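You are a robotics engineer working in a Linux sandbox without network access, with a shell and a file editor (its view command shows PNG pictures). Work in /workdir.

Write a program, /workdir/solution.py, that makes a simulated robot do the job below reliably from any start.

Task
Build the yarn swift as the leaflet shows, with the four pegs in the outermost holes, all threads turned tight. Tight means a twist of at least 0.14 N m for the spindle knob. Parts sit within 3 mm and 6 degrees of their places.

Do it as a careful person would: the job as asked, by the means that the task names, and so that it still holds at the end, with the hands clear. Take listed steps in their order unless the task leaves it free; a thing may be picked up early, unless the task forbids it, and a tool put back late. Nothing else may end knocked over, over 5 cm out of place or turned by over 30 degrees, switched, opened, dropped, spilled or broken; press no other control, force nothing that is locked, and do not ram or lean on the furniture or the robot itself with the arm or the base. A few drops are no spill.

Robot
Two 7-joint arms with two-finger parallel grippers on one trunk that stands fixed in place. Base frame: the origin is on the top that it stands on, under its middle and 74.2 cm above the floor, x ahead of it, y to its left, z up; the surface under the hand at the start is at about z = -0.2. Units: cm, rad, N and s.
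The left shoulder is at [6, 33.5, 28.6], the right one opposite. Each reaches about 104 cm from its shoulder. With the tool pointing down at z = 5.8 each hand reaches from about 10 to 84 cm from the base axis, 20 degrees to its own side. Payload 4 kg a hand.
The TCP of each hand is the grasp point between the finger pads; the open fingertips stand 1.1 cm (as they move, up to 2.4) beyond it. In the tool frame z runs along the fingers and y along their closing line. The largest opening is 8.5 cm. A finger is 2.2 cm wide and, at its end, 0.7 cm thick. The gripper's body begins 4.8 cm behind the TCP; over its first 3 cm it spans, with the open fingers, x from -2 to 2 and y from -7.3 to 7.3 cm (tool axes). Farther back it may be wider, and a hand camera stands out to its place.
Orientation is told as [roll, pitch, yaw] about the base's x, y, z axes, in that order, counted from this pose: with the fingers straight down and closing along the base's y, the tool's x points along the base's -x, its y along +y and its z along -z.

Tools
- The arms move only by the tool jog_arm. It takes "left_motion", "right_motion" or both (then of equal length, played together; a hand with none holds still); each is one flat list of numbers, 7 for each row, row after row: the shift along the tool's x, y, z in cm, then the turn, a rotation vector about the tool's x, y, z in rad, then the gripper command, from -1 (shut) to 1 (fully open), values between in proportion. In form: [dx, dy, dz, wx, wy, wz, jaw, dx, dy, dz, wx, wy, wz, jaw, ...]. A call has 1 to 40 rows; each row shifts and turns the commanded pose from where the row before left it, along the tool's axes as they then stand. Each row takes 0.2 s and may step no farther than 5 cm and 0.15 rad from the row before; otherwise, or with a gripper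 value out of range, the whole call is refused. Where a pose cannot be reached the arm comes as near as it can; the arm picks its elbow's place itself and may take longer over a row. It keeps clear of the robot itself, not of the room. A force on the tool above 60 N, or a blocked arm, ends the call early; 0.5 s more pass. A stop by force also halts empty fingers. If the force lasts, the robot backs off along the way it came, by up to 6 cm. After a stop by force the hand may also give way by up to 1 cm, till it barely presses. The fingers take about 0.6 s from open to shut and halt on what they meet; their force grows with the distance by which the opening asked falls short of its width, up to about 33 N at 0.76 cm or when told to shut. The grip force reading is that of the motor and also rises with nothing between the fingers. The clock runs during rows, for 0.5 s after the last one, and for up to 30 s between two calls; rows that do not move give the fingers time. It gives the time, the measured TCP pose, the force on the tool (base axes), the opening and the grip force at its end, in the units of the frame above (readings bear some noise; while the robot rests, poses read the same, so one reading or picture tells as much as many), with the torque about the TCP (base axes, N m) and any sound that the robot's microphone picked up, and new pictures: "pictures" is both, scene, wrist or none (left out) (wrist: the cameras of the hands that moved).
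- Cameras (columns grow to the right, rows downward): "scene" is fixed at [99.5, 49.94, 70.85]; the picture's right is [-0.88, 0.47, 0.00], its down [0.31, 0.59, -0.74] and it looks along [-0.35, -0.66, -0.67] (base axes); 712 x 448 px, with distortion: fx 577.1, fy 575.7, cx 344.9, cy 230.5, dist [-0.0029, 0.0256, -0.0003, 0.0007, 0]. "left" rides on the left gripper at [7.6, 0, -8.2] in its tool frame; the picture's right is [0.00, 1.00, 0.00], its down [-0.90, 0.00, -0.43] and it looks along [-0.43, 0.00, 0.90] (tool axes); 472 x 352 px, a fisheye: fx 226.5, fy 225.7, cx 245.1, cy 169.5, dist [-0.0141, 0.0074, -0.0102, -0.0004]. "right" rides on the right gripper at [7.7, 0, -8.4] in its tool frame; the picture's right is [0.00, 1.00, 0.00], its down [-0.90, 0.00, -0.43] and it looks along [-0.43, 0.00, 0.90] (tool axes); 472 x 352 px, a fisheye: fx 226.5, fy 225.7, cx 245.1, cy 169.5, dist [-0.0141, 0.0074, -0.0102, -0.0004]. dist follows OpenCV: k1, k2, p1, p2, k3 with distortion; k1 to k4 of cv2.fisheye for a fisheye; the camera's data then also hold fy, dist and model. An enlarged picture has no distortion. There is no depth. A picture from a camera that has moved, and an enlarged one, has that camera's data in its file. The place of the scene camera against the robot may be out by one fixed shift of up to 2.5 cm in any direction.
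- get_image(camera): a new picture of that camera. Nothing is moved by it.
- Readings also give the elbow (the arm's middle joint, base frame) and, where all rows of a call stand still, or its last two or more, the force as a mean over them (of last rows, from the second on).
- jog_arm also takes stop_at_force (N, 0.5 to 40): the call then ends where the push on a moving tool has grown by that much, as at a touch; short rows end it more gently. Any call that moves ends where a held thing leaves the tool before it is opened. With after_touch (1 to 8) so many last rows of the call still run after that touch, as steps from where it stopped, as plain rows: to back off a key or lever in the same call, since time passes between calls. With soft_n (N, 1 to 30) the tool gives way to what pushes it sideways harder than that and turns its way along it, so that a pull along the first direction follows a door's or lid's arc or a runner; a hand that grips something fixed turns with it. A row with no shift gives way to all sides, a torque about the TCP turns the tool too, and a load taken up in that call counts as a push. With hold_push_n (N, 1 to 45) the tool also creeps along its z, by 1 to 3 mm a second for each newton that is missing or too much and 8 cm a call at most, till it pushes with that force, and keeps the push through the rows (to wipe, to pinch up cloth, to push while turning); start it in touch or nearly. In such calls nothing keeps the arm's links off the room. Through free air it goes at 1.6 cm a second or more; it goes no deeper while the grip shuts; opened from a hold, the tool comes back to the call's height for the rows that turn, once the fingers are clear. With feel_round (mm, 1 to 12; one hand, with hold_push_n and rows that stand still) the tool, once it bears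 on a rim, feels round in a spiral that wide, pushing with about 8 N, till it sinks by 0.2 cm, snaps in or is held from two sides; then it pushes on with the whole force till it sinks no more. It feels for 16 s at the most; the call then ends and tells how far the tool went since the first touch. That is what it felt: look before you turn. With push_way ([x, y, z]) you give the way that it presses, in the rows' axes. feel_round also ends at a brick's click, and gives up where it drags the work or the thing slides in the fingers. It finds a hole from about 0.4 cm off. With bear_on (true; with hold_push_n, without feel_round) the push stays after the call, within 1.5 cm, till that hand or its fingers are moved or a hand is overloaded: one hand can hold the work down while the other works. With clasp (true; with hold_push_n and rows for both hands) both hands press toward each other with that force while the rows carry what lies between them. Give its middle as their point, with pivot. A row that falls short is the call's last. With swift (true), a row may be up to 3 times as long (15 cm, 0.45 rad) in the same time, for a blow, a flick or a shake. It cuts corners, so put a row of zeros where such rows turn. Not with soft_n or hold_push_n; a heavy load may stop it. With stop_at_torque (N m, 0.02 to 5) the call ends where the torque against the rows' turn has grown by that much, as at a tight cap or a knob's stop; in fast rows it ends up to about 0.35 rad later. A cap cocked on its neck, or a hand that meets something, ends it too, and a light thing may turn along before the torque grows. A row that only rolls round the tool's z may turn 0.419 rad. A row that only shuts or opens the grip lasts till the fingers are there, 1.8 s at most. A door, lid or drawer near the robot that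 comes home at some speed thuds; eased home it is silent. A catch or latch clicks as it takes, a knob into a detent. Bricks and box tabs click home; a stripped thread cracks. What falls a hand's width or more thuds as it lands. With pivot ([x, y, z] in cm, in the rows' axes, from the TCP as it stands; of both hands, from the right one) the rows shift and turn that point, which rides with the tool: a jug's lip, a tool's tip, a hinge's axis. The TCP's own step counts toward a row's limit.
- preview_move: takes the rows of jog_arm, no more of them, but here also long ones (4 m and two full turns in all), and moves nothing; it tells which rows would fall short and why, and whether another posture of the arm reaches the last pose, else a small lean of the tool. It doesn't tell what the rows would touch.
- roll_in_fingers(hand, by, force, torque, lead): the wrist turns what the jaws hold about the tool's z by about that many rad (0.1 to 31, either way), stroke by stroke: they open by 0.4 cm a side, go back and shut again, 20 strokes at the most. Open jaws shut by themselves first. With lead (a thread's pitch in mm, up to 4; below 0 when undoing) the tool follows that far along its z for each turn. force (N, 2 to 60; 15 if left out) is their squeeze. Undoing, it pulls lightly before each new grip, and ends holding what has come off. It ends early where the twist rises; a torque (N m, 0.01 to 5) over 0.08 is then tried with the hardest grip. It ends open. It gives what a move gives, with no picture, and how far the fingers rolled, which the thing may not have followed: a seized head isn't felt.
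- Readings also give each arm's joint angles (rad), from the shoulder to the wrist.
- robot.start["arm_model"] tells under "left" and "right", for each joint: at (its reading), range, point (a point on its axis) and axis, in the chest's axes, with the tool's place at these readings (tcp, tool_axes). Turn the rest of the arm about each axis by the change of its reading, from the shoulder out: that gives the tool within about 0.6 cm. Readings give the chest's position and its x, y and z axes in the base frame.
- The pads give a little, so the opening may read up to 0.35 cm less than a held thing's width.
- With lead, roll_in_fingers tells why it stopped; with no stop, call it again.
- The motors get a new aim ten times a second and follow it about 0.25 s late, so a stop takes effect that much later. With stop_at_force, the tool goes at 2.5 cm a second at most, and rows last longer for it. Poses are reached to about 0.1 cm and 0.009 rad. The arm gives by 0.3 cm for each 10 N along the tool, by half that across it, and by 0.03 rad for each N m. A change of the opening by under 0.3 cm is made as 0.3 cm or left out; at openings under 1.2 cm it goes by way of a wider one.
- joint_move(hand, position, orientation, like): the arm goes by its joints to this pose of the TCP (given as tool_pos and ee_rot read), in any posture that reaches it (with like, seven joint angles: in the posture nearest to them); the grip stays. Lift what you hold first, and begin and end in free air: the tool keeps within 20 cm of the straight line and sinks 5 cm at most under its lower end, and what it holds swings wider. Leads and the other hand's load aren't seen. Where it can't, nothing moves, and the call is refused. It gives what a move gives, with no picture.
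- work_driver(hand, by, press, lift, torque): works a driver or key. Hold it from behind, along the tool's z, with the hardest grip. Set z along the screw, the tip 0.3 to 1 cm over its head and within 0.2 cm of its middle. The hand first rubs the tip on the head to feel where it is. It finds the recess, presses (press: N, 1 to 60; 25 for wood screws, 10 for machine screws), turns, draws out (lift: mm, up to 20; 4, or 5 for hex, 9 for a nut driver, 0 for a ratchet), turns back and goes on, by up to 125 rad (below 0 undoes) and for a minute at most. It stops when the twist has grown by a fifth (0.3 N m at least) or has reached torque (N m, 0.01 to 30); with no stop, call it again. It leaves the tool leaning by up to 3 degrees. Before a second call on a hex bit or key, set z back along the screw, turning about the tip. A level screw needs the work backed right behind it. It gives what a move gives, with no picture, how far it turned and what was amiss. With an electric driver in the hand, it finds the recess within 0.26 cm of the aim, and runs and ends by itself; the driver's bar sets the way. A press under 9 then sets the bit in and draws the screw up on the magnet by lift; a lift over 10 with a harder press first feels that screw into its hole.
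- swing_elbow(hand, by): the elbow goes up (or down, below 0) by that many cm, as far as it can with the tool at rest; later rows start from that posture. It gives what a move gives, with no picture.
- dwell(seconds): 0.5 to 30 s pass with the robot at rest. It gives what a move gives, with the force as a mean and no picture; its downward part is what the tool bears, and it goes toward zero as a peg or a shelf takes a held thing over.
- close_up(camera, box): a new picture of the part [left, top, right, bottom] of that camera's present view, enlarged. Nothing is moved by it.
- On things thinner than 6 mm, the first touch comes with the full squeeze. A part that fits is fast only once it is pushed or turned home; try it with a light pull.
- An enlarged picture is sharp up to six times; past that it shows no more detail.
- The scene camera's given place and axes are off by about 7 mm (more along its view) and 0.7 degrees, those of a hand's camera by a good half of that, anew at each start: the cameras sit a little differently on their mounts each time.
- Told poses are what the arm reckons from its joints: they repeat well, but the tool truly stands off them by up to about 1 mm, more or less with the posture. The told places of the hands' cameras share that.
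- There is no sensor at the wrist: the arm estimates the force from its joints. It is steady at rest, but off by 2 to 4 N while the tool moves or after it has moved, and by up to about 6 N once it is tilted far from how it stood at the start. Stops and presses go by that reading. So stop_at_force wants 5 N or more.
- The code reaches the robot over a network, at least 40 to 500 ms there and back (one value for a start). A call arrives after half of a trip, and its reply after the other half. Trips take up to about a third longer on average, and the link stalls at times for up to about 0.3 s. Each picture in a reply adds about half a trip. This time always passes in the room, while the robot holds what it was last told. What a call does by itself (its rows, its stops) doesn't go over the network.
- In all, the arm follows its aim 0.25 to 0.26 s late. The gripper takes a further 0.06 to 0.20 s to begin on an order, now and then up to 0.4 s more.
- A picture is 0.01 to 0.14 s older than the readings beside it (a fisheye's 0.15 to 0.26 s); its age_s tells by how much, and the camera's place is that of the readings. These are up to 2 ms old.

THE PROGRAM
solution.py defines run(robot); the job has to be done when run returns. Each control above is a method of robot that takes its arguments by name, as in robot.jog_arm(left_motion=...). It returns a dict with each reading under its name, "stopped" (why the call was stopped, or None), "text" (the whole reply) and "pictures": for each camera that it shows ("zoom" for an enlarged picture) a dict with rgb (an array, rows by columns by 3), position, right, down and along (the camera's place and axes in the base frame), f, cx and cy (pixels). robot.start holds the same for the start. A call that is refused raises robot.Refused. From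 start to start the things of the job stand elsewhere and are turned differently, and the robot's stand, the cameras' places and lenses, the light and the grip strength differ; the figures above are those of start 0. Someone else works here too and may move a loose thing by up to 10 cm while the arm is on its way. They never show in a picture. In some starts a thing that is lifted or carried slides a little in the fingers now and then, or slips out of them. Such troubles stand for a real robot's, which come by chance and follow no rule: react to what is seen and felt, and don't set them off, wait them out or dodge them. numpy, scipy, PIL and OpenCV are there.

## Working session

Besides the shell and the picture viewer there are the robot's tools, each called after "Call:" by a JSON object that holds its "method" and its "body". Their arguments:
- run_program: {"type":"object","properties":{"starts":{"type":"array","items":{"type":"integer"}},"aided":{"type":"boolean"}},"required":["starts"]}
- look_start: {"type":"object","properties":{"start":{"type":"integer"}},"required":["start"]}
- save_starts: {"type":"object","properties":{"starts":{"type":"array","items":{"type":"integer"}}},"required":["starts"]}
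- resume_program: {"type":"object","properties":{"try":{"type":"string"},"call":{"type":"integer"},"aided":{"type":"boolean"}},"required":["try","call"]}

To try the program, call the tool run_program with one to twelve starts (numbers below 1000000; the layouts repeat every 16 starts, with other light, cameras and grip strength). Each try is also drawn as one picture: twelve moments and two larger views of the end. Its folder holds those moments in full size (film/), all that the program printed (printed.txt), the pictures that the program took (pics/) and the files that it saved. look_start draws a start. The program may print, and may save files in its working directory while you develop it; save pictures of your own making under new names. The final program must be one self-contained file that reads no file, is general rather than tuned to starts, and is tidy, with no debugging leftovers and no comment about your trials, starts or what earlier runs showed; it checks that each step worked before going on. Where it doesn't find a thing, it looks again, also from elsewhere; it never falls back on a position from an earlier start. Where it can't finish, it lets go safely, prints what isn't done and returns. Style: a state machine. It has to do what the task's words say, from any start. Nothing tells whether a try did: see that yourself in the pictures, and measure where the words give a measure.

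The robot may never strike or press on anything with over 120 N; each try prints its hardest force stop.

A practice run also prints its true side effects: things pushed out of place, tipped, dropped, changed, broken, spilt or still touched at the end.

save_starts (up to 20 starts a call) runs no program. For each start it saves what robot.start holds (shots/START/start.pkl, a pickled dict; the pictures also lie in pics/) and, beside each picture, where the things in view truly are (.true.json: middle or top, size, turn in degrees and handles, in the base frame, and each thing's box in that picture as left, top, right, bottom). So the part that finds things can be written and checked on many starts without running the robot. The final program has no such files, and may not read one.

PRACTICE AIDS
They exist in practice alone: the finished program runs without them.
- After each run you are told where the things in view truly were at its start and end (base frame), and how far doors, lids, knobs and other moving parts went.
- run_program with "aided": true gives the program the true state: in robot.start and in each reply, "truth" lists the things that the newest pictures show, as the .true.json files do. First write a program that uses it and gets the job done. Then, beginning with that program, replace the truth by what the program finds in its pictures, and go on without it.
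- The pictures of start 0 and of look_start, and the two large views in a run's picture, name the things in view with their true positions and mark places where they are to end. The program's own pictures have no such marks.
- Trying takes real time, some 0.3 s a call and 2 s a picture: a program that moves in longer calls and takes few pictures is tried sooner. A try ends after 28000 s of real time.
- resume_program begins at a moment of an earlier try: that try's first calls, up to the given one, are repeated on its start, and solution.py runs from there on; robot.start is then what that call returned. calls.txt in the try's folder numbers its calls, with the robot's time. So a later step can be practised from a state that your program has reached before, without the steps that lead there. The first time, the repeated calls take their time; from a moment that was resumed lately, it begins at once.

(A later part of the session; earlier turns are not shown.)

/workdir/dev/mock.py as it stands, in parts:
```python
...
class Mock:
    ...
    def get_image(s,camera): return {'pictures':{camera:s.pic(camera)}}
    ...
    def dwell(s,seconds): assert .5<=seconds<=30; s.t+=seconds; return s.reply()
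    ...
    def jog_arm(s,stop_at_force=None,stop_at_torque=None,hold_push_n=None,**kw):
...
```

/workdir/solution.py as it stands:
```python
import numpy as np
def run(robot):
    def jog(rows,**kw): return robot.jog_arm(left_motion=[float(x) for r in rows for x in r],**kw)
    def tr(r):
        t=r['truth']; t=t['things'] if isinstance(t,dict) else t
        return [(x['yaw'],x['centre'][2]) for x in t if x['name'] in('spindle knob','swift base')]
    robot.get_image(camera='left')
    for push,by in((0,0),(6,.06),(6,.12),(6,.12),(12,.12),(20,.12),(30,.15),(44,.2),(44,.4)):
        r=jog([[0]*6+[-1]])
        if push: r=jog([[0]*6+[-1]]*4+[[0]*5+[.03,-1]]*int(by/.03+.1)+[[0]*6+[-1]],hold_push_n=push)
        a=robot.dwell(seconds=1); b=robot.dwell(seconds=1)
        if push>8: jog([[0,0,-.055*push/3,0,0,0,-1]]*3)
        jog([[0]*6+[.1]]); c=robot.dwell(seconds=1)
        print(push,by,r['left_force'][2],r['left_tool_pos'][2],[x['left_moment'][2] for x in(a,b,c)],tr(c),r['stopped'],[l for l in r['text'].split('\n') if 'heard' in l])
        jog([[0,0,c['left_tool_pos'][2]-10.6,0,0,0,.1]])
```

```bash
cd /workdir && cat src/g_crew.py dev/tail.py dev/common.py dev/ed.py dev/st.py; ls; ls runs 2>/dev/null | tail -5
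```

```text
# ---------------------------------------------------------------- moving and looking about

SURE = 0.3
CALIBRATION_VIEWS = ((-1.9, 0.4, 28, 12), (-1.0, -0.15, 23, 18), (0.0, 0.35, 23, 18),
                     (1.0, -0.15, 23, 18), (1.9, 0.4, 28, 26))


class Crew:
    """Both arms at the bench. One works while the other waits aside."""

    def __init__(self, robot):
        self.arms = Arm(robot, "left"), Arm(robot, "right")
        self.active, self.bench = self.arms[1], None

    def survey(self):
        """Find the board and calibrate the cameras on it. Returns the views taken."""
        views = [arm.first_view for arm in self.arms]
        for arm in self.arms:
            arm.untangle()
            arm.go(shifted(arm.aim, max(0, 28 - arm.aim[2, 3]) * Z), tool_pose((50, 26 * arm.sign, 33), 0, 0.15))
            views.append(arm.look())
        board, _ = find_board(views, 0.5, 0.4)
        heights = []
        for number, arm in enumerate(self.arms):
            other = self.arms[1 - number]
            other.go(shifted(other.aim, max(0, 28 - other.aim[2, 3]) * Z), other.rest_pose())
            taken, along = [], X * np.sign(board.pose[1, 0]) * arm.sign
            for twist, lean, distance, offset in CALIBRATION_VIEWS:
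                tool = arm.viewpoint(apply(board.pose, offset * along), distance, twist * arm.sign, lean)
                arm.go(shifted(tool, max(0, 16 - tool[2, 3]) * Z))
                taken.append(arm.look())
            arm.fix, height = calibrate(taken, board)
            for view in views[number:4:2]:
                view.pose = view.told @ arm.fix
            views += taken
            heights.append(height)
        self.bench = Bench(*find_board(views, np.mean(heights), 0.0))
        return views

    def travel(self, arm, goal, relief=None, load=None, opening=None):
        """Take a hand and its load (a body in the tool frame) to a pose, over whatever is in the way."""
        if arm is not self.active:
            self.travel(self.active, self.active.rest_pose())
            self.active = arm
        relief = relief or self.bench.relief()
        points = np.vstack([*hand_skin(round(arm.gap)), *hand_skin(round(opening or arm.gap)),
                            *([load.skin] if load else [])])
        step, margin = (2.0, 1.2) if load else (3.0, 2.0)
        path = [arm.aim] + arm.route(arm.aim, [goal], step)
        straight = np.array([tool[2, 3] for tool in path])
        needed = straight + [relief.lift(apply(tool, points), margin, 0.8 * margin) for tool in path]
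        needed = np.maximum(needed, straight.min() if load else straight)
        needed[[0, -1]] = np.maximum(needed, straight)[[0, -1]]
        apart = np.abs(np.subtract.outer(*[np.arange(len(path))] * 2))
        rises = np.max(needed - step * np.maximum(apart - 1, 0), axis=1) - straight
        arm.go(*[shifted(tool, rise * Z) for tool, rise in zip(path, rises)], goal, opening=opening)

    def vantage(self, point, distance):
        """Bring a camera over a point. Returns its arm."""
        relief, options = self.bench.relief(), []
        for arm, twist, lean in product(self.arms, np.linspace(-2, 2, 9), (0.1, 0.35, 0.6)):
            tool = arm.viewpoint(point, distance, twist, lean)
            ends = [tool @ pose(side * Y) for side in (-5, 5)]
            rise = max(0, *[relief.lift(apply(end, np.vstack(hand_skin(8))), 2.0, 1.6) for end in ends])
            tool = shifted(tool, rise * Z)
            slant = norm(unit((tool @ arm.mount)[:3, 3] - point)[:2])
            effort = 0.15 * abs(twist - arm.roll) + 0.6 * (arm is not self.active)
            options.append((max(map(arm.strain, ends)) + 5 * slant ** 2 + rise / 5 + effort, arm, tool))
        return min(options, key=lambda option: option[0])[1:]

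    def overlook(self, point):
        arm, tool = self.vantage(point, 27)
        self.travel(arm, tool, opening=WIDE_OPEN)
        return arm.look()

    def close_ups(self, body):
        """Two enlarged pictures of a body from above."""
        arm, tool = self.vantage(body.middle, 17 + 0.45 * body.shape.half.max())
        views = []
        for side in (-5, 5):
            self.travel(arm, tool @ pose(side * Y), opening=WIDE_OPEN)
            views.append(arm.close_up(body.skin, 2.0))
        return views

    def lookouts(self):
        board = self.bench.board
        return [apply(board.pose, board.shape.half * (x, y * np.sign(board.pose[0, 1]), 0))
                for y in (0.6, -0.4) for x in (-0.7, -0.25, 0.2, 0.65)]

    def inspect(self, name, guess, others):
        """Measure a part in close-ups of where it is thought to be. Returns whether it is there."""
        kind, views, reach = kind_of(name), self.close_ups(guess), guess.shape.half.max() + 5
        found = [measure(kind, guess, views, others, (0.5,))]
        found += sightings(kind, guess.shape, views, self.bench.ground(guess.middle, reach, reach), others, 2)[:2]
        body = max((measure(kind, body, views, others, (0.3, 0.15)) for body in found), key=lambda body: body.support)
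        note("inspect", name, guess.middle, round(guess.support, 2), "->", body.middle, round(tilt(body.pose), 2), round(body.support, 2))  # dev
        if body.support > SURE:
            self.bench.parts[name] = self.bench.settled(body)
        return body.support > SURE

    def locate(self, name, views=()):
        """Find a part: where it was last, then in the views at hand, then from all over the board."""
        bench, views, lookouts, tried = self.bench, list(views), self.lookouts(), []
        others = bench.without(name, *(bench.fitted if name == "base" else ()))
        if name in bench.parts:
            last = bench.parts[name]
            if self.inspect(name, last, others):
                return
            lookouts = [last.middle] + sorted(lookouts, key=lambda point: norm(point - last.middle))
        for lookout in [None] * bool(views) + lookouts:
            if lookout is not None:
                views.append(self.overlook(lookout))
            ground = bench.ground(bench.board.place, 52, 28)
            for guess in sightings(kind_of(name), bench.kit[kind_of(name)], views, ground, others)[:3]:
                if guess.support > 0.75 * SURE and all(norm(guess.middle - place) > 2 for place in tried):
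                    if self.inspect(name, guess, others):
                        return
                    tried.append(guess.middle)
        raise Setback(f"the {name} is nowhere in sight")

    def locate_swift(self):
        """Measure where the swift stands, and how its arms are turned."""
        bench = self.bench
        cross = [name for name in bench.fitted if name in ARMS + PEGS]
        stand = [name for name in bench.fitted if name not in cross]

        def motion(names, shift):
            body, others = bench.joined(names), bench.without(*names)
            axis = pose(bench.parts["base"].place)
            guesses = [body.at(axis @ pose(turn=yaw * Z) @ inverse(axis)) for yaw in np.linspace(-0.72, 0.72, 17)]
            best = max((fit(guess, views, (0.6, 0.6, 0), 0.05 * Z, others, axis) for guess in guesses),
                       key=lambda found: found.support)
            if not shift:
                best = best.at(shifted(best.pose, axis[:3, 3] - apply(best.pose, axis[:3, 3])))
            best = fit(best, views, (shift, shift, 0), 0.02 * Z, others, best.pose @ axis)
            note("swift", names[0], apply(best.pose, axis[:3, 3]), round(np.degrees(rotvec(best.pose)[2]), 1), round(best.support, 2))  # dev
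            return best

        for _ in range(3):
            views = self.close_ups(bench.joined(stand + cross[:2]))
            found = motion(stand, 0.2)
            if found.support > SURE:
                bench.displace(bench.fitted, found.pose)
                if cross:
                    bench.displace(cross, motion(cross[:2], 0.0).pose)
                return
            before = bench.parts["base"].pose
            self.locate("base")
            turn = wrap(rotvec(bench.parts["base"].pose @ inverse(before))[2], np.pi / min(len(stand), 2))
            after = pose(bench.parts["base"].place, turn * Z) @ pose(turn=before[:3, :3])
            bench.parts["base"].pose = before
            bench.displace(bench.fitted, after @ inverse(before))
        raise Setback("the swift can't be made out")




# ---- dev only
import pickle as _pk, time as _tm, traceback as _tb
np.set_printoptions(precision=3, suppress=True, linewidth=200)
class _Logged:
    def __init__(s, robot):
        s._r = robot; s.start = robot.start; s.Refused = robot.Refused; s.log = []; s.tag=''
    def __getstate__(s): return {}
    def __setstate__(s, d): pass
    def __getattr__(s, name):
        if name.startswith('_'): raise AttributeError(name)
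        f = getattr(s._r, name)
        def call(**kw):
            r = f(**kw); s.log.append((name, kw, r, s.tag)); return r
        return call
def snapshot(j):
    b=j.bench; p=j.plan
    return b and dict(name=j.name,board=b.board.pose,scale=b.scale,parts={n:x.pose.copy() for n,x in b.parts.items()},fitted=list(b.fitted),active=j.crew.active.side,
        arms={a.side:{k:getattr(a,k) for k in('fix','aim','tool','gap','opening','roll','joints')} for a in j.crew.arms},
        plan=p and dict(vars(p),arm=p.arm.side),load=j.load and j.load.pose,goal=j.goal,put=j.put)
_S = {}
_run = run
def run(robot):
    L = _Logged(robot); t = _tm.time()
    try: _run(L)
    finally:
        _pk.dump(_S, open('snap.pkl', 'wb'))
        _pk.dump((L.start, L.log), open('log.pkl', 'wb'))
        print('real', round(_tm.time() - t), 'cpu', round(_tm.process_time()), 'calls', len(L.log), 'from', round(t) % 10000)
import glob,pickle,sys,time,json
import numpy as np
sys.path.insert(0,'/workdir')
np.set_printoptions(precision=3,suppress=True,linewidth=170)
for f in sorted(glob.glob('/workdir/src/*.py')):
    exec(compile(open(f).read(),f,'exec'),globals())
from mont import mont
from tr import truth
from PIL import Image
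def rpose(r,h): return pose(r[h+'_tool_pos'],Rotation.from_euler('xyz',r[h+'_ee_rot']).as_matrix()@np.diag([-1.,1,-1]))
def u8(x): return np.clip(x,0,255).astype(np.uint8)
def things(t): return t['things'] if isinstance(t,dict) else t
def load(run,fix=None):
    """views of a logged run"""
    start,log=pickle.load(open(glob.glob(f'/workdir/runs/{run}')[0]+'/log.pkl','rb'))
    out=[];last=start;tr=start.get('truth')
    for i,(name,kw,r,tag) in enumerate([('start',{},start,'start')]+log):
        if 'left_tool_pos' in r: last=r
        tr=r.get('truth',tr)
        for k,p in r.get('pictures',{}).items():
            h=kw['camera'] if k=='zoom' else k
            if h=='scene': continue
            v=View(p,fix[h] if fix else np.eye(4),rpose(last,h),last[h+'_finger_gap']); v.side=h; v.tag=tag; v.truth=tr and things(tr); v.call=i
            out.append(v)
    return out
def tboard(T):
    b=[t for t in T if 'project' in t['name']][0]; z=[t for t in T if t['name']=='swift base'][0]['foot_top_z'][0]
    return pose(at_height(b['centre'],z),Z*np.radians(b['yaw'])),b['size'][0]/82
def draw(v,bodies,others=(),k=1,crop=None):
    im=cv2.resize(u8(v.rgb),None,fx=k,fy=k,interpolation=cv2.INTER_CUBIC); allp=[]
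    for b in bodies:
        p,_=edges_in_sight(b,v,[o for o in list(others)+list(bodies) if o is not b])
        for q in v.project(p)[0]:
            q=((q+.5)*k-.5).round().astype(int); allp.append(q); im[max(q[1]-1,0):q[1]+1,max(q[0]-1,0):q[0]+1]=(0,255,0)
    if crop and allp:
        c=np.clip(np.mean(allp,0).astype(int),crop//2,np.array(im.shape[1::-1])-crop//2); im=im[c[1]-crop//2:c[1]+crop//2,c[0]-crop//2:c[0]+crop//2]
    return im
NAMES={'swift base':'base','cross foot':'cross foot','spacer bush':'bush','dark swift arm':'dark arm','pale swift arm':'pale arm','nylon collar':'collar','spindle knob':'knob','yarn peg':'peg'}
def tbody(t,K):
    sh=K[NAMES[t['name']]]; return Body(sh,pose(np.array(t['centre'])-sh.middle*(4.6 if 'base' in t['name'] else 1),Z*np.radians(t['yaw'])))
def calibrated(run,st):
    V=load(run); B,s=tboard(truth(st)); K=kit(s); fix={}
    for h in('left','right'): fix[h],z=calibrate([v for v in V if v.side==h and v.tag=='survey'],Body(K['board'],B))
    return load(run,fix),B,s
def note(*w): print(*w)
def surveyed(run):
    fix,B,s=pickle.load(open('/workdir/dev/cal.pkl','rb'))[run]
    return load(run,fix),B,s
def mosaic(V,frame,hx,hy,step=.1):
    pts=grid(frame,hx,hy,step); acc=0;w=1e-9
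    for v in V:
        im,ok=v.from_above(pts); k=(ok*v.merit(pts)**6)[...,None]; acc=acc+k*im; w=w+k
    return u8(acc/w)[::-1]
def ran(run):
    fix,B,s=pickle.load(open(glob.glob(f'/workdir/runs/{run}')[0]+'/cal.pkl','rb'))
    return load(run,fix),B,s
def calls(run,a=0,b=None):
    start,log=pickle.load(open(glob.glob(f'/workdir/runs/{run}')[0]+'/log.pkl','rb'))
    for i,(n,kw,r,tag) in list(enumerate(log,1))[a:b]:
        if 'time_s' not in r or n in('close_up','get_image'): continue
        h=kw.get('hand') or ('left' if 'left_motion' in kw else 'right' if 'right_motion' in kw else h)
        print(i,n[:4],h[0],len(kw.get(h+'_motion',[]))//7,r['time_s'],r[h+'_tool_pos'],r[h+'_finger_gap'],r[h+'_force'],np.round(r[h+'_joint angles'],1),(r['stopped'] or '')[:50],tag if isinstance(tag,str) else '')
def rlog(run): return pickle.load(open(glob.glob(f'/workdir/runs/{run}')[0]+'/log.pkl','rb'))[1]
def tdict(r): return {NAMES[t['name']]:t for t in things(r.get('truth') or []) if t['name'] in NAMES}
sys.path.insert(0,'/workdir/dev')
from snap import Replay
@lru_cache(1)
def _log(run): d='/workdir/runs/'+run; return pickle.load(open(d+'/log.pkl','rb')),pickle.load(open(d+'/snap.pkl','rb'))
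def steps(run,word): return [i for i,(t,_) in _log(run)[1].items() if t.startswith(word)]
def job_at(run,i):
    """the job as it was before the step that began at call i, and that step's views"""
    (start,log),S=_log(run); tag,s=S[i]; j=Job(Replay(start,log,i)); b=j.bench=j.crew.bench=Bench(Body(kit(s['scale'])['board'],s['board']),s['scale'])
    b.parts={n:Body(b.kit[kind_of(n)],p) for n,p in s['parts'].items()}; b.fitted=list(s['fitted']); A={a.side:a for a in j.crew.arms}
    for h in A: vars(A[h]).update(s['arms'][h])
    j.crew.active=A[s['active']]; j.name,j.goal,j.put=s['name'],s['goal'],s['put']
    if s['plan']: j.plan=Plan(**dict(s['plan'],arm=A[s['plan']['arm']])); j.arm=j.plan.arm
    if s['load'] is not None: j.load=Body(b.kit[kind_of(j.name)],s['load'])
    V=[]; end=min([k for k in S if k>i]+[len(log)]); last=start
    for k,(n,kw,r,_) in enumerate(log[:end]):
        if 'left_tool_pos' in r: last=r
        if k>=i and n in('close_up','get_image'):
            h=kw['camera']; v=View(list(r['pictures'].values())[0],A[h].fix,rpose(last,h),last[h+'_finger_gap']); v.truth=things(r.get('truth') or []); v.side=h; V.append(v)
    return j,V
def sheet(ims,cols,size=None,f='/workdir/v/a.png'):
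    ims=[cv2.resize(i,(size,size),interpolation=cv2.INTER_AREA) for i in ims] if size else list(ims); ims+=[ims[0]*0]*(-len(ims)%cols)
    Image.fromarray(np.vstack([np.hstack(ims[i:i+cols]) for i in range(0,len(ims),cols)])).save(f)
def edit(p,*pairs):
    s=open(p).read()
    for a,b in pairs:
        assert s.count(a)==1,(p,a,s.count(a)); s=s.replace(a,b)
    open(p,'w').write(s)
def between(p,a,b,new):
    s=open(p).read(); i=s.index(a); j=s.index(b,i) if b else len(s); open(p,'w').write(s[:i]+new+s[j:])
"""summary of notes: python3 dev/st.py 020"""
import sys,glob,re,numpy as np
np.set_printoptions(precision=2,suppress=True,linewidth=170)
D={}
for f in sorted(glob.glob(f'/workdir/runs/{sys.argv[1]}*/notes.txt')):
    st=f.split('start')[1].split('/')[0]
    for l in open(f):
        if l.startswith('=='): at=st+':'+l[3:].strip(); continue
        k=l.split()[0]; v=[float(x) for x in re.findall(r'-?\d+\.\d*',l)]; D.setdefault(k,[]).append((at,v))
def worst(k,f,n=4,name=''):
    L=sorted(D.get(k,[]),key=lambda e:-f(e[1]))
    if L: print(k,name,len(L),'med',round(abs(f(L[len(L)//2][1])),2),'|',' | '.join(f'{a} {abs(f(v)):.2f}' for a,v in L[:n]))
N=np.linalg.norm
for k in('inspect','swift','reach','load','host','tip','check'): worst(k,lambda v:-v[-1],name='sup')
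worst('reach',lambda v:N(v[:3]),name='move'); worst('load',lambda v:N(v[:3]),6,'move'); worst('load',lambda v:N(v[3:6]),6,'turn'); worst('host',lambda v:N(v[:3]),name='move'); worst('tip',lambda v:N(v[:2]),name='move'); worst('check',lambda v:abs(v[2]),name='dz'); worst('net',lambda v:-v[0])
__pycache__
bak
build.sh
dev
last.sh
mont.py
pics
runs
shots
solution.py
src
start0
tr.py
v
019_start45
020_start14
020_start4
020_start5
021_start5
```

```bash
cd /workdir; cat dev/mock.py; cat dev/t21.py; python3 dev/t21.py 2>&1 | tail -45
```

```text
"""Crude local stand-in for the robot: python3 dev/mock.py LAYOUT [slip chance] [seed]; runs /workdir/solution.py in /tmp/mock"""
exec(open('/workdir/dev/common.py').read())
import os,runpy
COL={'base':(205,130,100),'cross foot':(205,135,105),'bush':(120,95,85),'dark arm':(120,95,82),'pale arm':(245,220,160),'collar':(240,240,238),'knob':(225,205,120),'peg':(160,95,55),'board':(215,180,110)}
def boxq(lo,hi):
    out=[]
    for ax in range(3):
        u,v=(ax+1)%3,(ax+2)%3
        U=np.linspace(lo[u],hi[u],int((hi[u]-lo[u])/1.3)+2); W=np.linspace(lo[v],hi[v],int((hi[v]-lo[v])/1.3)+2)
        for side,c in((-1,lo[ax]),(1,hi[ax])):
            for i in range(len(U)-1):
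                for j in range(len(W)-1):
                    q=np.zeros((4,3)); q[:,ax]=c; q[:,u]=U[[i,i+1,i+1,i]]; q[:,v]=W[[j,j,j+1,j+1]]; out.append((q[::side],1,0))
    return out
@lru_cache(None)
def mesh(sh):
    out=[]; A=compass(np.linspace(0,2*np.pi,33))
    if isinstance(sh,Turned):
        for a,b in sh.walls():
            if a[0]==b[0]==0: continue
            P=np.linspace(a,b,int(norm(b-a)/1.)+2)
            for p,q in zip(P,P[1:]): out+=[(np.array([p[0]*A[i]+p[1]*Z,p[0]*A[i+1]+p[1]*Z,q[0]*A[i+1]+q[1]*Z,q[0]*A[i]+q[1]*Z]),.3 if q[1]<p[1] else 1,0) for i in range(32)]
    elif isinstance(sh,Bar):
        x,y,z=sh.half; out=boxq((-x,-y,0),(-sh.lap,y,2*z))+boxq((sh.lap,-y,0),(x,y,2*z))+[(q,.85 if sh.notch>0 else 1,0) for q,_,_ in boxq((-sh.lap,-y,z*(sh.notch<0)),(sh.lap,y,z+z*(sh.notch<0)))]
        for p,r in sh.holes:
            c=p*X+Z*(z if not p and sh.notch>0 else 2*z); out+=[(np.array([c,c+r*A[i],c+r*A[i+2],c+r*A[i+4]]),.2,.9) for i in range(0,32,4)]
    else: out=boxq(sh.middle-sh.half,sh.middle+sh.half)
    return [np.array(c) for c in zip(*out)]
class Mock:
    class Refused(Exception): pass
    def __init__(s,st,slip,seed):
        s.rng=np.random.default_rng(seed); s.slip=slip
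        s.start=pickle.load(open(f'/workdir/shots/{st}/start.pkl','rb')); s.T=truth(st); s.B,s.s=tboard(s.T); s.K=kit(s.s)
        s.b=b=Bench(Body(s.K['board'],s.B),s.s); s.P=b.parts
        for t in s.T:
            if t['name'] in NAMES and 'peg' not in t['name']:
                n=NAMES[t['name']]; body=tbody(t,b.kit)
                if t['tilt']>5: body=body.at(pose(t['centre'],pose(turn=s.B[:3,0]*np.radians(t['tilt']))[:3,:3]@(body.pose[:3,:3] if 'foot' in n else s.B[:3,:3]))@pose(-body.shape.middle))
                else: body=body.at(pose(at_height(t['centre'],s.B[2,3]),Z*np.radians(t['yaw'])))
                s.P[n]=body
        for n,f in zip(PEGS,b.rack_places()): s.P[n]=Body(b.kit['peg'],f)
        s.A={h:Arm(s,h) for h in('left','right')}; s.held={}; s.t=0; s.turned=0; s.cam={h:dict(s.start['pictures'][h]) for h in s.A}
        n=s.rng.normal(size=(500,1000)); s.tex=1+.25*blur(n,2)+.4*blur(n,8)
        s.start=dict(s.start,pictures={h:s.pic(h) for h in s.A},truth=s.T); s.last=None; s.mz=0
    def pic(s,h,box=None):
        a=s.A[h]; C=a.tool@a.mount; p=dict(s.cam[h]); H,W=352,472
        if box:
            d=(np.array([box[0]+box[2],box[1]+box[3]])/2-(p['cx'],p['cy']))/p['f']; C=C@pose(turn=(-d[1],d[0],0)); H=W
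            f=236/np.tan((box[2]-box[0])/2/p['f']); p=dict(f=f,cx=236,cy=236)
        p.update(position=C[:3,3],right=C[:3,0],down=C[:3,1],along=C[:3,2],rgb=np.zeros((H,W,3),np.uint8))
        if not box: p['dist']=[0,0,0,0]
        v=View(p,np.eye(4),a.tool,a.gap); d=(np.dstack(np.meshgrid(np.arange(W),np.arange(H)))-v.centre)/v.focal
        r=norm(d)+1e-9; ray=np.dstack([d,np.ones((H,W)) if box else r/np.tan(r)]); L=inverse(s.B)@C; ray=ray@L[:3,:3].T
        hit=L[:3,3]+ray*(L[2,3]/np.maximum(-ray[...,2],1e-3))[...,None]; e=(np.abs(hit[...,:2])-s.s*np.array([41,16.5])).max(-1)
        im=cv2.remap(s.tex,(hit[...,:2]*10+(500,250)).clip(-9,2000).astype(np.float32),None,1)[...,None]*np.array([95,115,130.])
        im[e>-.4]=COL['board']; im[e>0]=(150,125,90); im=u8(im); Q=[]
        for n,b in list(s.P.items())+[('board',s.b.board.solids()[1])]:
            for so in b.solids():
                q,k,bias=mesh(so.shape); q=apply(so.pose,q); N=unit(np.cross(q[:,2]-q[:,0],q[:,3]-q[:,1])); to=C[:3,3]-q.mean(1)
                ok=(np.sum(N*to,1)>0)&(unit(-to)@C[:3,2]>.45); col=np.array((190,190,195) if so.shape is s.b.kit['spindle'] else COL[kind_of(n)])*(k*(.62+.38*N[:,2]+.08*N[:,0]))[:,None]
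                Q+=zip((bias-norm(to))[ok],(v.project(q[ok])[0]*16).astype(np.int32),col[ok].tolist())
        for _,q,c in sorted(Q,key=lambda x:x[0]): cv2.fillConvexPoly(im,q,c,cv2.LINE_8,4)
        im[v.open_area==0]=40; p['rgb']=u8(blur(im,.8)+s.rng.normal(size=im.shape)*2); return p
    def reply(s,stopped=None):
        r={'stopped':stopped,'text':stopped or '','time_s':s.t,'pictures':{}}
        for h,a in s.A.items():
            r.update({h+'_tool_pos':a.tool[:3,3].copy(),h+'_ee_rot':Rotation.from_matrix(a.tool[:3,:3]@np.diag([-1,1,-1])).as_euler('xyz'),h+'_finger_gap':a.gap,h+'_force':np.zeros(3),h+'_moment':s.mz*Z,h+'_joint angles':[0,.5,0,0,0,0,-a.sign*a.roll]})
        return r
    def joint_move(s,hand,position,orientation,like):
        a=s.A[hand]; a.tool=pose(position,Rotation.from_euler('xyz',orientation).as_matrix()@np.diag([-1,1,-1])); a.roll=a.twist(a.tool); s.say('joint move roll',a.roll); return s.reply()
    def get_image(s,camera): return {'pictures':{camera:s.pic(camera)}}
    def close_up(s,camera,box):
        assert 0<=box[0]<box[2]<=472 and 0<=box[1]<box[3]<=352
        return {'pictures':{'zoom':s.pic(camera,box)}}
    def dwell(s,seconds): assert .5<=seconds<=30; s.t+=seconds; return s.reply()
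    def say(s,*w):
        if w!=s.last: print('  MOCK',round(s.t),*w)
        s.last=w
    def release(s,h):
        n,_=s.held.pop(h); b=s.P[n]; s.mz=0
        if n in STACK and norm((b.place-s.P['base'].place)[:2])<.25:
            seat=s.b.seats(n)[0]; s.P[n]=b.at(pose(seat[:3,3]+Z*(n=='knob')*.9*(1-s.turned/44),b.pose[:3,:3] if n=='dark arm' else seat[:3,:3])); return
        if n in PEGS and tilt(b.pose)<.1 and any(norm(b.place-f[:3,3])<1.3 for f in s.b.seats(n)+s.b.rack_places()):
            s.P[n]=b.at(min(s.b.seats(n)+s.b.rack_places(),key=lambda f:norm(b.place-f[:3,3]))); return
        fall=b.skin[:,2].min()-s.B[2,3]; roll=round(tilt(b.pose)/(np.pi/2))*np.pi/2; yaw=bearing(b.pose[:3,2])+np.pi/2 if roll else bearing(b.pose[:3,0])
        if n in PEGS and not roll or fall>2 and n in('bush','knob'): roll=np.pi/2*(1 if n in PEGS else s.rng.integers(3)); yaw=s.rng.uniform(0,7)
        r=resting(b.shape,(pose(turn=yaw*Z)@pose(turn=roll*X))[:3,:3])
        for k in range(999):
            s.P[n]=r.at(shifted(r.pose,at_height(b.middle+s.rng.normal(size=3)*k*.1,s.B[2,3])))
            if s.b.relief(n).lift(s.P[n].skin,2. if fall>1 else .2,0)<.1: break
        s.say('laid',n,round(fall,1),round(roll,1))
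    def jog_arm(s,stop_at_force=None,stop_at_torque=None,hold_push_n=None,**kw):
        h='left' if 'left_motion' in kw else 'right'; a=s.A[h]; rows=np.reshape(kw[h+'_motion'],(-1,7)); s.t+=.7
        assert 1<=len(rows)<=40 and norm(rows[:,:3]).max()<=5 and abs(rows[:,6]).max()<=1
        assert all(norm(r[3:6])<=(.15 if r[3] or r[4] else .419) for r in rows)
        for r in rows:
            s.t+=.2; old=a.tool; a.tool=a.tool@pose(r[:3],r[3:6]); a.roll+=wrap(a.twist(a.tool)-a.roll); want=(r[6]+1)*4.25
            if abs(a.roll)>2.9: s.say('WRIST STOP',h)
            if norm(apply(a.tool,-31*Z)-a.shoulder)>73.5: s.say('OUT OF REACH',h)
            if h in s.held and want>a.gap: s.release(h)
            if h not in s.held:
                for n,b in s.P.items():
                    if n!='base' and want<grip_width(b.shape)<=a.gap and b.distance(apply(a.tool,np.array([[0,.5,1.8],[-.7,.5,2.2],[.7,.5,2.2]]))).min()<.1: s.held[h]=n,inverse(a.tool)@b.pose; want=grip_width(b.shape)
                a.gap=want
            n=s.held.get(h,[None])[0]; hand=apply(a.tool,np.vstack(hand_skin(round(a.gap,1)))); hit=None
            if n: s.P[n]=s.P[n].at(a.tool@s.held[h][1])
            on=n=='knob' and norm((s.P[n].place-s.P['base'].place)[:2])<.25
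            for m,b in list(s.P.items())+[('board',s.b.board)]:
                if m!=n and distance_to([b],hand,.1).min()<-.1: hit='hand',m
                if n and m!=n and not(n in PEGS and m=='board' and tilt(s.P[n].pose)<.1) and min(distance_to([b],s.P[n].skin,.1).min(),distance_to([s.P[n]],b.skin,.1).min())<-.13: hit=n,m
            if on and s.P[n].place[2]<s.B[2,3]+8*s.s+.9*(1-s.turned/44)-.15: hit=n,'thread'
            if on and abs(r[5])>.005 and not r[3]:
                s.turned+=r[5]; a.tool=shifted(a.tool,Z*(s.B[2,3]+8*s.s+.9*max(0,1-s.turned/44)-s.P[n].place[2]))
                if s.turned>44:
                    s.turned=44; s.mz=.45
                    if stop_at_torque: return s.reply('torque')
            if hit and stop_at_force and r[:3]@a.tool[2,:3]<0:
                a.tool=old
                if n: s.P[n]=s.P[n].at(a.tool@s.held[h][1])
                s.say('touch',*hit); return s.reply('force')
            if hit: s.say('COLLISION',*hit)
            if n and not on and norm(r[:3])>.5 and s.rng.random()<s.slip: s.say('SLIP',n); s.release(h); a.gap=0.; return s.reply('the held thing left the tool')
        return s.reply()
if __name__=='__main__':
    a=sys.argv[1:]+['0','0']; m=Mock(int(a[0]),float(a[1]),int(a[2])); d=f'/tmp/mock{a[0]}'; os.makedirs(d,exist_ok=True); os.chdir(d); open('notes.txt','w')
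    runpy.run_path('/workdir/solution.py')['run'](m)
    print(a[0],'t',round(m.t),'off:',{n:round(float(e),2) for n in list(STACK)+list(PEGS) for e in [min(norm(m.P[n].place-f[:3,3]) for f in m.b.seats(n))] if e>.2})
exec(open('dev/common.py').read())
for run in sys.argv[2:]:
    out=[]
    for i,(n,kw,r,tag) in enumerate(rlog(run),1):
        if not tag.startswith('screw') or n!='jog_arm': continue
        h='left' if 'left_motion' in kw else 'right'; T=tdict(r); rows=np.reshape(kw[h+'_motion'],(-1,7))
        if abs(rows[:,5].sum())>.3: out.append(f"{i} {h[0]} {len(rows)}r {rows[:,5].sum():.1f} t{r['time_s']} q7 {r[h+'_joint angles'][6]:.2f} {r[h+'_tool_pos']} F{r[h+'_force'][2]} M{r[h+'_moment'][2]} "+' '.join(f"{T[k]['yaw']} {T[k]['centre']}" for k in('knob','base') if k in T)+' '+(r['stopped'] or '')[11:18])
    print(run,*out[-int(sys.argv[1]):],sep='\n')
```

```bash
cd /workdir && sed -n '/^def run(robot)/,$p' solution.py | sed -n 1,70p; grep -h "stroke" runs/020_start*/notes.txt | cut -c1-150
```

```text
def run(robot):
    def jog(rows,**kw): return robot.jog_arm(left_motion=[float(x) for r in rows for x in r],**kw)
    def tr(r):
        t=r['truth']; t=t['things'] if isinstance(t,dict) else t
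        return [(x['yaw'],x['centre'][2]) for x in t if x['name'] in('spindle knob','swift base')]
    robot.get_image(camera='left')
    for push,by in((0,0),(6,.06),(6,.12),(6,.12),(12,.12),(20,.12),(30,.15),(44,.2),(44,.4)):
        r=jog([[0]*6+[-1]])
        if push: r=jog([[0]*6+[-1]]*4+[[0]*5+[.03,-1]]*int(by/.03+.1)+[[0]*6+[-1]],hold_push_n=push)
        a=robot.dwell(seconds=1); b=robot.dwell(seconds=1)
        if push>8: jog([[0,0,-.055*push/3,0,0,0,-1]]*3)
        jog([[0]*6+[.1]]); c=robot.dwell(seconds=1)
        print(push,by,r['left_force'][2],r['left_tool_pos'][2],[x['left_moment'][2] for x in(a,b,c)],tr(c),r['stopped'],[l for l in r['text'].split('\n') if 'heard' in l])
        jog([[0,0,c['left_tool_pos'][2]-10.6,0,0,0,.1]])
stroke 0.81 -2.43 0.2 0.18 None
stroke 0.76 -2.27 -0.14 -0.17 None
stroke 0.72 -2.22 0.2 0.18 None
stroke 0.62 -1.97 0.1 0.13 stopped in row 17 (right hand): the torque grew by the amount asked; the commanded pose is now the measured one
stroke 0.58 -2.24 0.08 0.05 None
stroke 0.58 -2.22 0.28 0.26 None
stroke 0.53 -2.27 0.27 0.26 None
stroke 0.47 -2.22 0.15 0.13 None
stroke 0.48 -2.2 0.15 0.14 None
stroke 0.39 -0.51 -0.01 0.01 stopped in row 11 (right hand): the torque grew by the amount asked; the commanded pose is now the measured one
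stroke 0.35 2.16 0.17 0.28 stopped in row 2 (right hand): the torque grew by the amount asked; the commanded pose is now the measured one
stroke 0.33 -2.91 0.08 0.01 stopped in row 2 (right hand): the torque grew by the amount asked; the commanded pose is now the measured one
stroke 0.31 1.88 0.23 0.19 stopped in row 2 (right hand): the torque grew by the amount asked; the commanded pose is now the measured one
stroke 0.31 -2.74 -0.01 0.12 None
stroke 0.33 1.83 0.04 0.16 stopped in row 3 (right hand): the torque grew by the amount asked; the commanded pose is now the measured one
stroke 0.25 -2.93 0.17 0.1 stopped in row 3 (right hand): the torque grew by the amount asked; the commanded pose is now the measured one
stroke 0.66 -2.24 0.29 0.25 None
stroke 0.63 -1.98 0.21 0.19 None
stroke 0.59 -2.08 0.19 0.19 None
stroke 0.54 -1.98 0.09 0.07 None
stroke 0.4 -1.96 0.27 0.24 None
stroke 0.36 -1.96 0.16 0.18 None
stroke 0.29 -1.16 0.08 0.09 stopped in row 28 (left hand): the torque grew by the amount asked; the commanded pose is now the measured one
stroke 0.91 -2.28 0.06 0.01 None
stroke 0.88 -2.11 0.09 0.09 None
stroke 0.81 -2.03 -0.04 -0.05 None
stroke 0.64 -2.04 0.12 0.1 None
stroke 0.52 -2.02 -0.03 -0.05 None
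stroke 0.44 -2.08 0.01 -0.02 None
stroke 0.34 -2.04 0.01 -0.02 None
stroke 0.24 -1.99 0.0 -0.02 None
stroke 0.19 -0.84 -0.21 0.02 stopped in row 25 (left hand): the torque grew by the amount asked; the commanded pose is now the measured one
```

```bash
cd /workdir && grep -l roll_in_fingers runs/*/calls.txt; for f in $(grep -l roll_in_fingers runs/*/calls.txt); do echo $f; grep roll_in_fingers $f | cut -c1-260; done; python3 dev/t21.py 18 020_start5 020_start4 | cut -c1-170
```

```text
runs/009_start14/calls.txt
runs/010_start14/calls.txt
runs/011_start14/calls.txt
runs/009_start14/calls.txt
102 197.7 s roll_in_fingers
104 259.1 s roll_in_fingers
106 319.4 s roll_in_fingers
108 352.8 s roll_in_fingers
110 385.6 s roll_in_fingers
runs/010_start14/calls.txt
102 197.7 s roll_in_fingers
104 259.1 s roll_in_fingers
106 319.4 s roll_in_fingers
108 352.8 s roll_in_fingers
110 385.6 s roll_in_fingers
113 407.0 s roll_in_fingers
115 409.9 s roll_in_fingers
117 412.8 s roll_in_fingers
runs/011_start14/calls.txt
126 315.6 s roll_in_fingers
128 323.5 s roll_in_fingers
020_start5
244 l 10r 2.4 t452.3 q7 2.28 [59.04, 24.08, 11.4] F5.5 M0.06 51.0 [59.0, 24.1, 10.0] 90.0 [59.0, 24.1, 4.9] 
248 l 14r -5.0 t462.0 q7 -1.68 [58.84, 24.09, 10.88] F-1.2 M0.12 51.0 [58.9, 24.1, 10.0] 90.0 [58.9, 24.1, 4.9] 
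251 l 16r 4.4 t472.2 q7 2.11 [59.08, 24.09, 11.37] F7.4 M0.09 160.0 [59.0, 24.1, 9.9] 90.0 [59.0, 24.1, 4.9] 
255 l 14r -4.8 t482.1 q7 -2.13 [59.02, 24.02, 10.86] F-1.1 M-0.04 160.0 [59.0, 24.1, 9.9] 90.0 [59.0, 24.1, 4.9] 
258 l 18r 4.8 t493.1 q7 2.03 [59.03, 24.08, 11.26] F7.6 M0.02 -117.0 [59.0, 24.1, 9.8] 90.0 [59.0, 24.1, 4.9] 
262 l 13r -4.7 t503.0 q7 -2.02 [58.98, 24.06, 10.78] F-0.1 M-0.16 -117.0 [59.0, 24.1, 9.8] 90.0 [59.0, 24.1, 4.9] 
265 l 17r 4.7 t517.4 q7 2.04 [59.05, 24.02, 11.08] F6.2 M0.1 -27.0 [59.0, 24.0, 9.7] 90.0 [59.0, 24.0, 4.9] 
269 l 13r -4.7 t528.1 q7 -2.05 [58.93, 24.07, 10.44] F-1.3 M-0.06 -27.0 [59.0, 24.0, 9.7] 90.0 [59.0, 24.0, 4.9] 
272 l 17r 4.8 t543.1 q7 2.02 [59.07, 24.07, 10.98] F10.3 M-0.02 60.0 [59.0, 24.0, 9.6] 90.0 [59.0, 24.0, 4.9] 
276 l 13r -4.7 t552.9 q7 -1.98 [59.03, 23.97, 10.4] F-0.4 M0.1 60.0 [59.0, 24.0, 9.6] 90.0 [59.0, 24.0, 4.9] 
279 l 17r 4.7 t567.2 q7 2.08 [59.02, 23.95, 10.92] F8.9 M0.01 152.0 [59.1, 24.0, 9.5] 90.0 [59.0, 24.0, 4.9] 
283 l 13r -4.8 t577.0 q7 -2.08 [58.92, 24.05, 10.38] F-0.5 M0.01 152.0 [59.0, 24.0, 9.5] 90.0 [59.0, 24.0, 4.9] 
286 l 17r 4.8 t591.5 q7 2.04 [59.05, 24.0, 10.8] F8.4 M0.01 -122.0 [59.1, 24.1, 9.4] 90.0 [59.1, 24.1, 4.9] 
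290 l 13r -4.7 t601.3 q7 -2.08 [59.0, 24.07, 10.28] F0.8 M-0.08 -122.0 [59.1, 24.1, 9.4] 90.0 [59.1, 24.1, 4.9] 
293 l 36r 4.8 t616.4 q7 1.99 [59.05, 23.99, 10.71] F6.8 M0.03 -37.0 [59.0, 24.0, 9.3] 90.0 [59.0, 24.0, 4.9] 
297 l 13r -4.7 t625.9 q7 -1.96 [58.95, 24.01, 10.14] F0.2 M0.08 -37.0 [59.0, 24.0, 9.3] 90.0 [59.0, 24.0, 4.9] 
300 l 35r 4.7 t635.8 q7 0.85 [59.13, 23.98, 10.52] F0.7 M-0.23 159.0 [59.0, 24.0, 9.3] 85.0 [59.0, 24.0, 4.9] row 25 
020_start4
296 l 11r 2.9 t552.9 q7 2.24 [55.17, 21.0, 11.41] F6.7 M0.31 -13.0 [55.1, 21.0, 9.9] 94.0 [55.1, 21.0, 5.0] 
300 l 14r -4.9 t562.5 q7 -1.40 [54.99, 20.98, 10.95] F-0.7 M0.18 -13.0 [55.1, 21.0, 9.9] 94.0 [55.1, 21.0, 5.0] 
303 l 15r 4.1 t573.7 q7 1.98 [55.11, 20.98, 11.39] F8.3 M0.22 112.0 [55.2, 21.0, 9.8] 94.0 [55.2, 21.0, 5.0] 
307 l 13r -4.7 t583.4 q7 -1.76 [55.1, 21.01, 10.93] F-1.3 M0.16 112.0 [55.2, 21.0, 9.8] 94.0 [55.2, 21.0, 5.0] 
310 l 16r 4.5 t593.2 q7 2.08 [55.18, 21.04, 11.32] F7.3 M0.2 -144.0 [55.2, 21.0, 9.7] 94.0 [55.2, 21.0, 5.0] 
314 l 13r -4.8 t603.5 q7 -2.10 [55.1, 20.95, 10.93] F0.2 M0.28 -144.0 [55.2, 21.0, 9.7] 94.0 [55.2, 21.0, 5.0] 
317 l 18r 4.8 t616.4 q7 1.98 [55.15, 20.93, 11.26] F7.2 M0.1 -59.0 [55.2, 21.0, 9.6] 94.0 [55.2, 21.0, 5.0] 
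321 l 13r -4.7 t626.2 q7 -2.01 [55.16, 21.0, 10.8] F0.0 M0.35 -59.0 [55.2, 21.0, 9.6] 94.0 [55.2, 21.0, 5.0] 
324 l 17r 4.7 t636.5 q7 1.96 [55.13, 20.86, 11.13] F7.9 M0.26 31.0 [55.2, 21.0, 9.5] 94.0 [55.2, 21.0, 5.0] 
328 l 13r -4.7 t646.2 q7 -1.95 [55.07, 20.87, 10.65] F-1.2 M0.21 31.0 [55.2, 21.0, 9.6] 94.0 [55.2, 21.0, 5.0] 
331 l 17r 4.6 t656.8 q7 1.96 [55.14, 20.92, 11.09] F7.9 M0.13 125.0 [55.2, 21.0, 9.5] 94.0 [55.2, 21.0, 5.0] 
335 l 13r -4.7 t666.6 q7 -1.99 [55.18, 20.99, 10.65] F-0.6 M0.23 125.0 [55.2, 21.0, 9.5] 94.0 [55.2, 21.0, 5.0] 
338 l 35r 4.7 t679.7 q7 1.16 [55.2, 20.84, 11.01] F-0.2 M0.07 -87.0 [55.2, 21.0, 9.4] 94.0 [55.2, 21.0, 5.0] row 28 
343 l 8r -0.5 t687.5 q7 1.17 [57.28, 26.0, 18.38] F1.0 M0.32 -87.0 [55.2, 21.0, 9.4] 94.0 [55.2, 21.0, 5.0] 
```

```bash
cd /workdir && for r in 009 010 011; do echo == $r; grep -i -E "roll|twist|knob" runs/${r}_start14/printed.txt | tail -14 | cut -c1-330; done
```

```text
== 009
roll t 197.7 [58.04, 1.72, 11.78] [-0.001, 0.0, 1.555] F [-0.6, 1.1, 0.1] M [-0.34, 0.12, 0.01] gap 4.76 0.1 ['fingers rolled: 6.301', 'strokes: 3']
      spindle knob [57.9, 1.7, 10.0] 41.0 0 [8.9, 11.0] {}
roll t 259.1 [58.0, 1.64, 11.6] [0.003, 0.0, 0.676] F [-1.7, 1.6, 1.7] M [-0.18, -0.25, 0.1] gap 4.76 0.1 ['fingers rolled: 13.439', 'strokes: 5']
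      spindle knob [57.9, 1.7, 9.7] -7.0 0 [8.7, 10.8] {}
roll t 319.4 [57.99, 1.62, 11.5] [0.004, -0.012, 0.668] F [-0.9, 0.2, 1.3] M [0.06, -0.21, 0.06] gap 4.76 0.0 ['fingers rolled: 12.566', 'strokes: 5']
      spindle knob [57.9, 1.7, 9.5] -7.0 0 [8.5, 10.5] {}
roll t 352.8 [58.0, 1.61, 11.44] [-0.007, -0.014, 0.953] F [1.0, 2.1, -0.7] M [-0.3, -0.15, -0.01] gap 4.76 0.0 ['fingers rolled: 6.004', 'strokes: 3']
      spindle knob [57.9, 1.7, 9.4] 9.0 0 [8.3, 10.4] {}
roll t 385.6 [57.95, 1.65, 11.32] [-0.016, -0.009, 1.229] F [-0.3, 0.6, 0.6] M [-0.1, -0.11, 0.25] gap 4.76 0.0 ['fingers rolled: 6.004', 'strokes: 3']
      spindle knob [57.9, 1.7, 9.3] 25.0 0 [8.2, 10.3] {}
dict_keys(['stopped', 'text', 'time_s', 'left_tool_pos', 'left_ee_rot', 'left_force', 'left_mean force', 'left_moment', 'left_finger_gap', 'left_grip_force', 'left_joint angles', 'left_elbow', 'right_tool_pos', 'right_ee_rot', 'right_force', 'right_mean force', 'right_moment', 'right_finger_gap', 'right_grip_force', 'right_joint
== 010
roll t 407.0 [58.05, 1.62, 11.04] [0.003, 0.011, -3.103] F [-0.1, 1.1, 2.7] M [-0.18, -0.08, 0.12] gap 0.0 27.4 ['fingers rolled: 0.0', 'strokes: 0', 'stopped: the grip shut on nothing']
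      spindle knob [60.7, 1.6, 9.3] 17.0 0 [8.2, 10.3] {}
roll t 409.9 [58.05, 1.62, 11.05] [0.003, 0.011, -3.103] F [-0.1, 0.9, 2.6] M [-0.15, -0.1, 0.12] gap 0.0 27.2 ['fingers rolled: 0.0', 'strokes: 0', 'stopped: the jaws are shut, and hold nothing']
      spindle knob [60.7, 1.6, 9.3] 17.0 0 [8.2, 10.3] {}
roll t 412.8 [58.05, 1.62, 11.05] [0.003, 0.011, -3.103] F [-0.2, 1.1, 2.5] M [-0.18, -0.11, 0.11] gap 0.0 27.2 ['fingers rolled: 0.0', 'strokes: 0', 'stopped: the jaws are shut, and hold nothing']
      spindle knob [60.7, 1.6, 9.3] 17.0 0 [8.2, 10.3] {}
== 011
      spindle knob [58.0, 1.8, 9.9] 169.0 0 [8.9, 10.9] {}
      spindle knob [58.0, 1.8, 9.8] -56.0 0 [8.8, 10.9] {}
      spindle knob [58.0, 1.8, 9.8] 75.0 0 [8.7, 10.8] {}
      spindle knob [58.0, 1.8, 9.7] -154.0 0 [8.6, 10.7] {}
      spindle knob [58.0, 1.8, 9.6] -24.0 0 [8.6, 10.7] {}
      spindle knob [58.0, 1.8, 9.5] 106.0 0 [8.5, 10.6] {}
      spindle knob [58.0, 1.8, 9.5] 91.0 0 [8.5, 10.6] {}
      spindle knob [58.1, 1.7, 9.4] -162.0 0 [8.4, 10.5] {}
      spindle knob [58.0, 1.7, 9.4] 176.0 0 [8.4, 10.5] {}
      spindle knob [58.1, 1.8, 9.4] 154.0 0 [8.4, 10.5] {}
roll t 315.6 [58.11, 1.73, 10.86] [-0.007, 0.0, -2.995] F [0.5, 0.1, 1.1] M [-0.15, 0.09, 0.03] gap 4.79 0.0 ['fingers rolled: 8.901', 'strokes: 5', 'stopped: the twist at the wrist rose to the torque asked for']
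      spindle knob [58.0, 1.8, 9.3] -33.0 0 [8.2, 10.3] {}
roll t 323.5 [58.14, 1.71, 10.86] [-0.007, -0.007, 2.292] F [0.2, 0.7, 1.1] M [-0.1, -0.02, 0.32] gap 4.76 0.1 ['fingers rolled: 0.995', 'strokes: 1']
      spindle knob [58.0, 1.8, 9.3] -90.0 0 [8.2, 10.3] {}
```

```bash
cd /workdir && head -3 runs/021_start5/calls.txt; wc -l runs/021_start5/calls.txt; sed -n 298,306p runs/020_start5/calls.txt; cat > solution.py <<'EOF'
def run(robot):
    def jog(rows,**kw): return robot.jog_arm(left_motion=[float(x) for r in rows for x in r],**kw)
    def tr(r):
        t=r['truth']; t=t['things'] if isinstance(t,dict) else t
        return [x['yaw'] for x in t if x['name'] in('swift base',)]
    q=lambda r:r['left_joint angles'][6]
    def back(r,to):
        d=q(r)-to; n=int(abs(d)/.4)+1
        return jog([[0,0,(r['left_tool_pos'][2]-10.6)/n,0,0,-d/n,.1]]*n+[[0]*6+[.1]]*3)
    robot.get_image(camera='left')
    r=jog([[0]*6+[.1]]*2)
    for pace in(.14,.07):
        out=[]
        r=back(r,-2.4)
        for k in range(14):
            if q(r)>1.2: r=back(r,-2.4); out.append('|')
            a=q(r); n=min(40,int((2.5-a)/pace))
            r=jog([[0]*5+[pace,.1]]*n,stop_at_torque=.25); out.append(f"{q(r)-a:.1f}{'s' if r['stopped'] else ''}")
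        print(pace,*out)
    out=[]
    for k in range(8):
        r=back(r,-1); r=jog([[0]*6+[-1]]); y=tr(r)
        r=jog([[0]*6+[-1]]*3+[[0]*5+[.14,-1]]*12,hold_push_n=6,stop_at_torque=.25)
        s=r['stopped']; z=tr(r)
        r=jog([[0]*6+[-1]]*3+[[0]*5+[.04,-1]]*3+[[0]*6+[-1]],hold_push_n=6)
        a=robot.dwell(seconds=1); jog([[0]*6+[.1]]); r=robot.dwell(seconds=1)
        print(y,z,tr(r),s and s[11:17],round(a['left_moment'][2]-r['left_moment'][2],2))
    jog([[0,0,-3,0,0,0,.1]]*4)
EOF
```

```text
1 5.6 s jog_arm
2 5.7 s get_image
3 11.4 s jog_arm
368 runs/021_start5/calls.txt
298 627.0 s jog_arm
299 628.2 s jog_arm
300 635.8 s jog_arm
301 637.4 s dwell
302 638.4 s jog_arm
303 640.0 s dwell
304 641.0 s jog_arm
305 643.1 s jog_arm
306 643.2 s close_up
```

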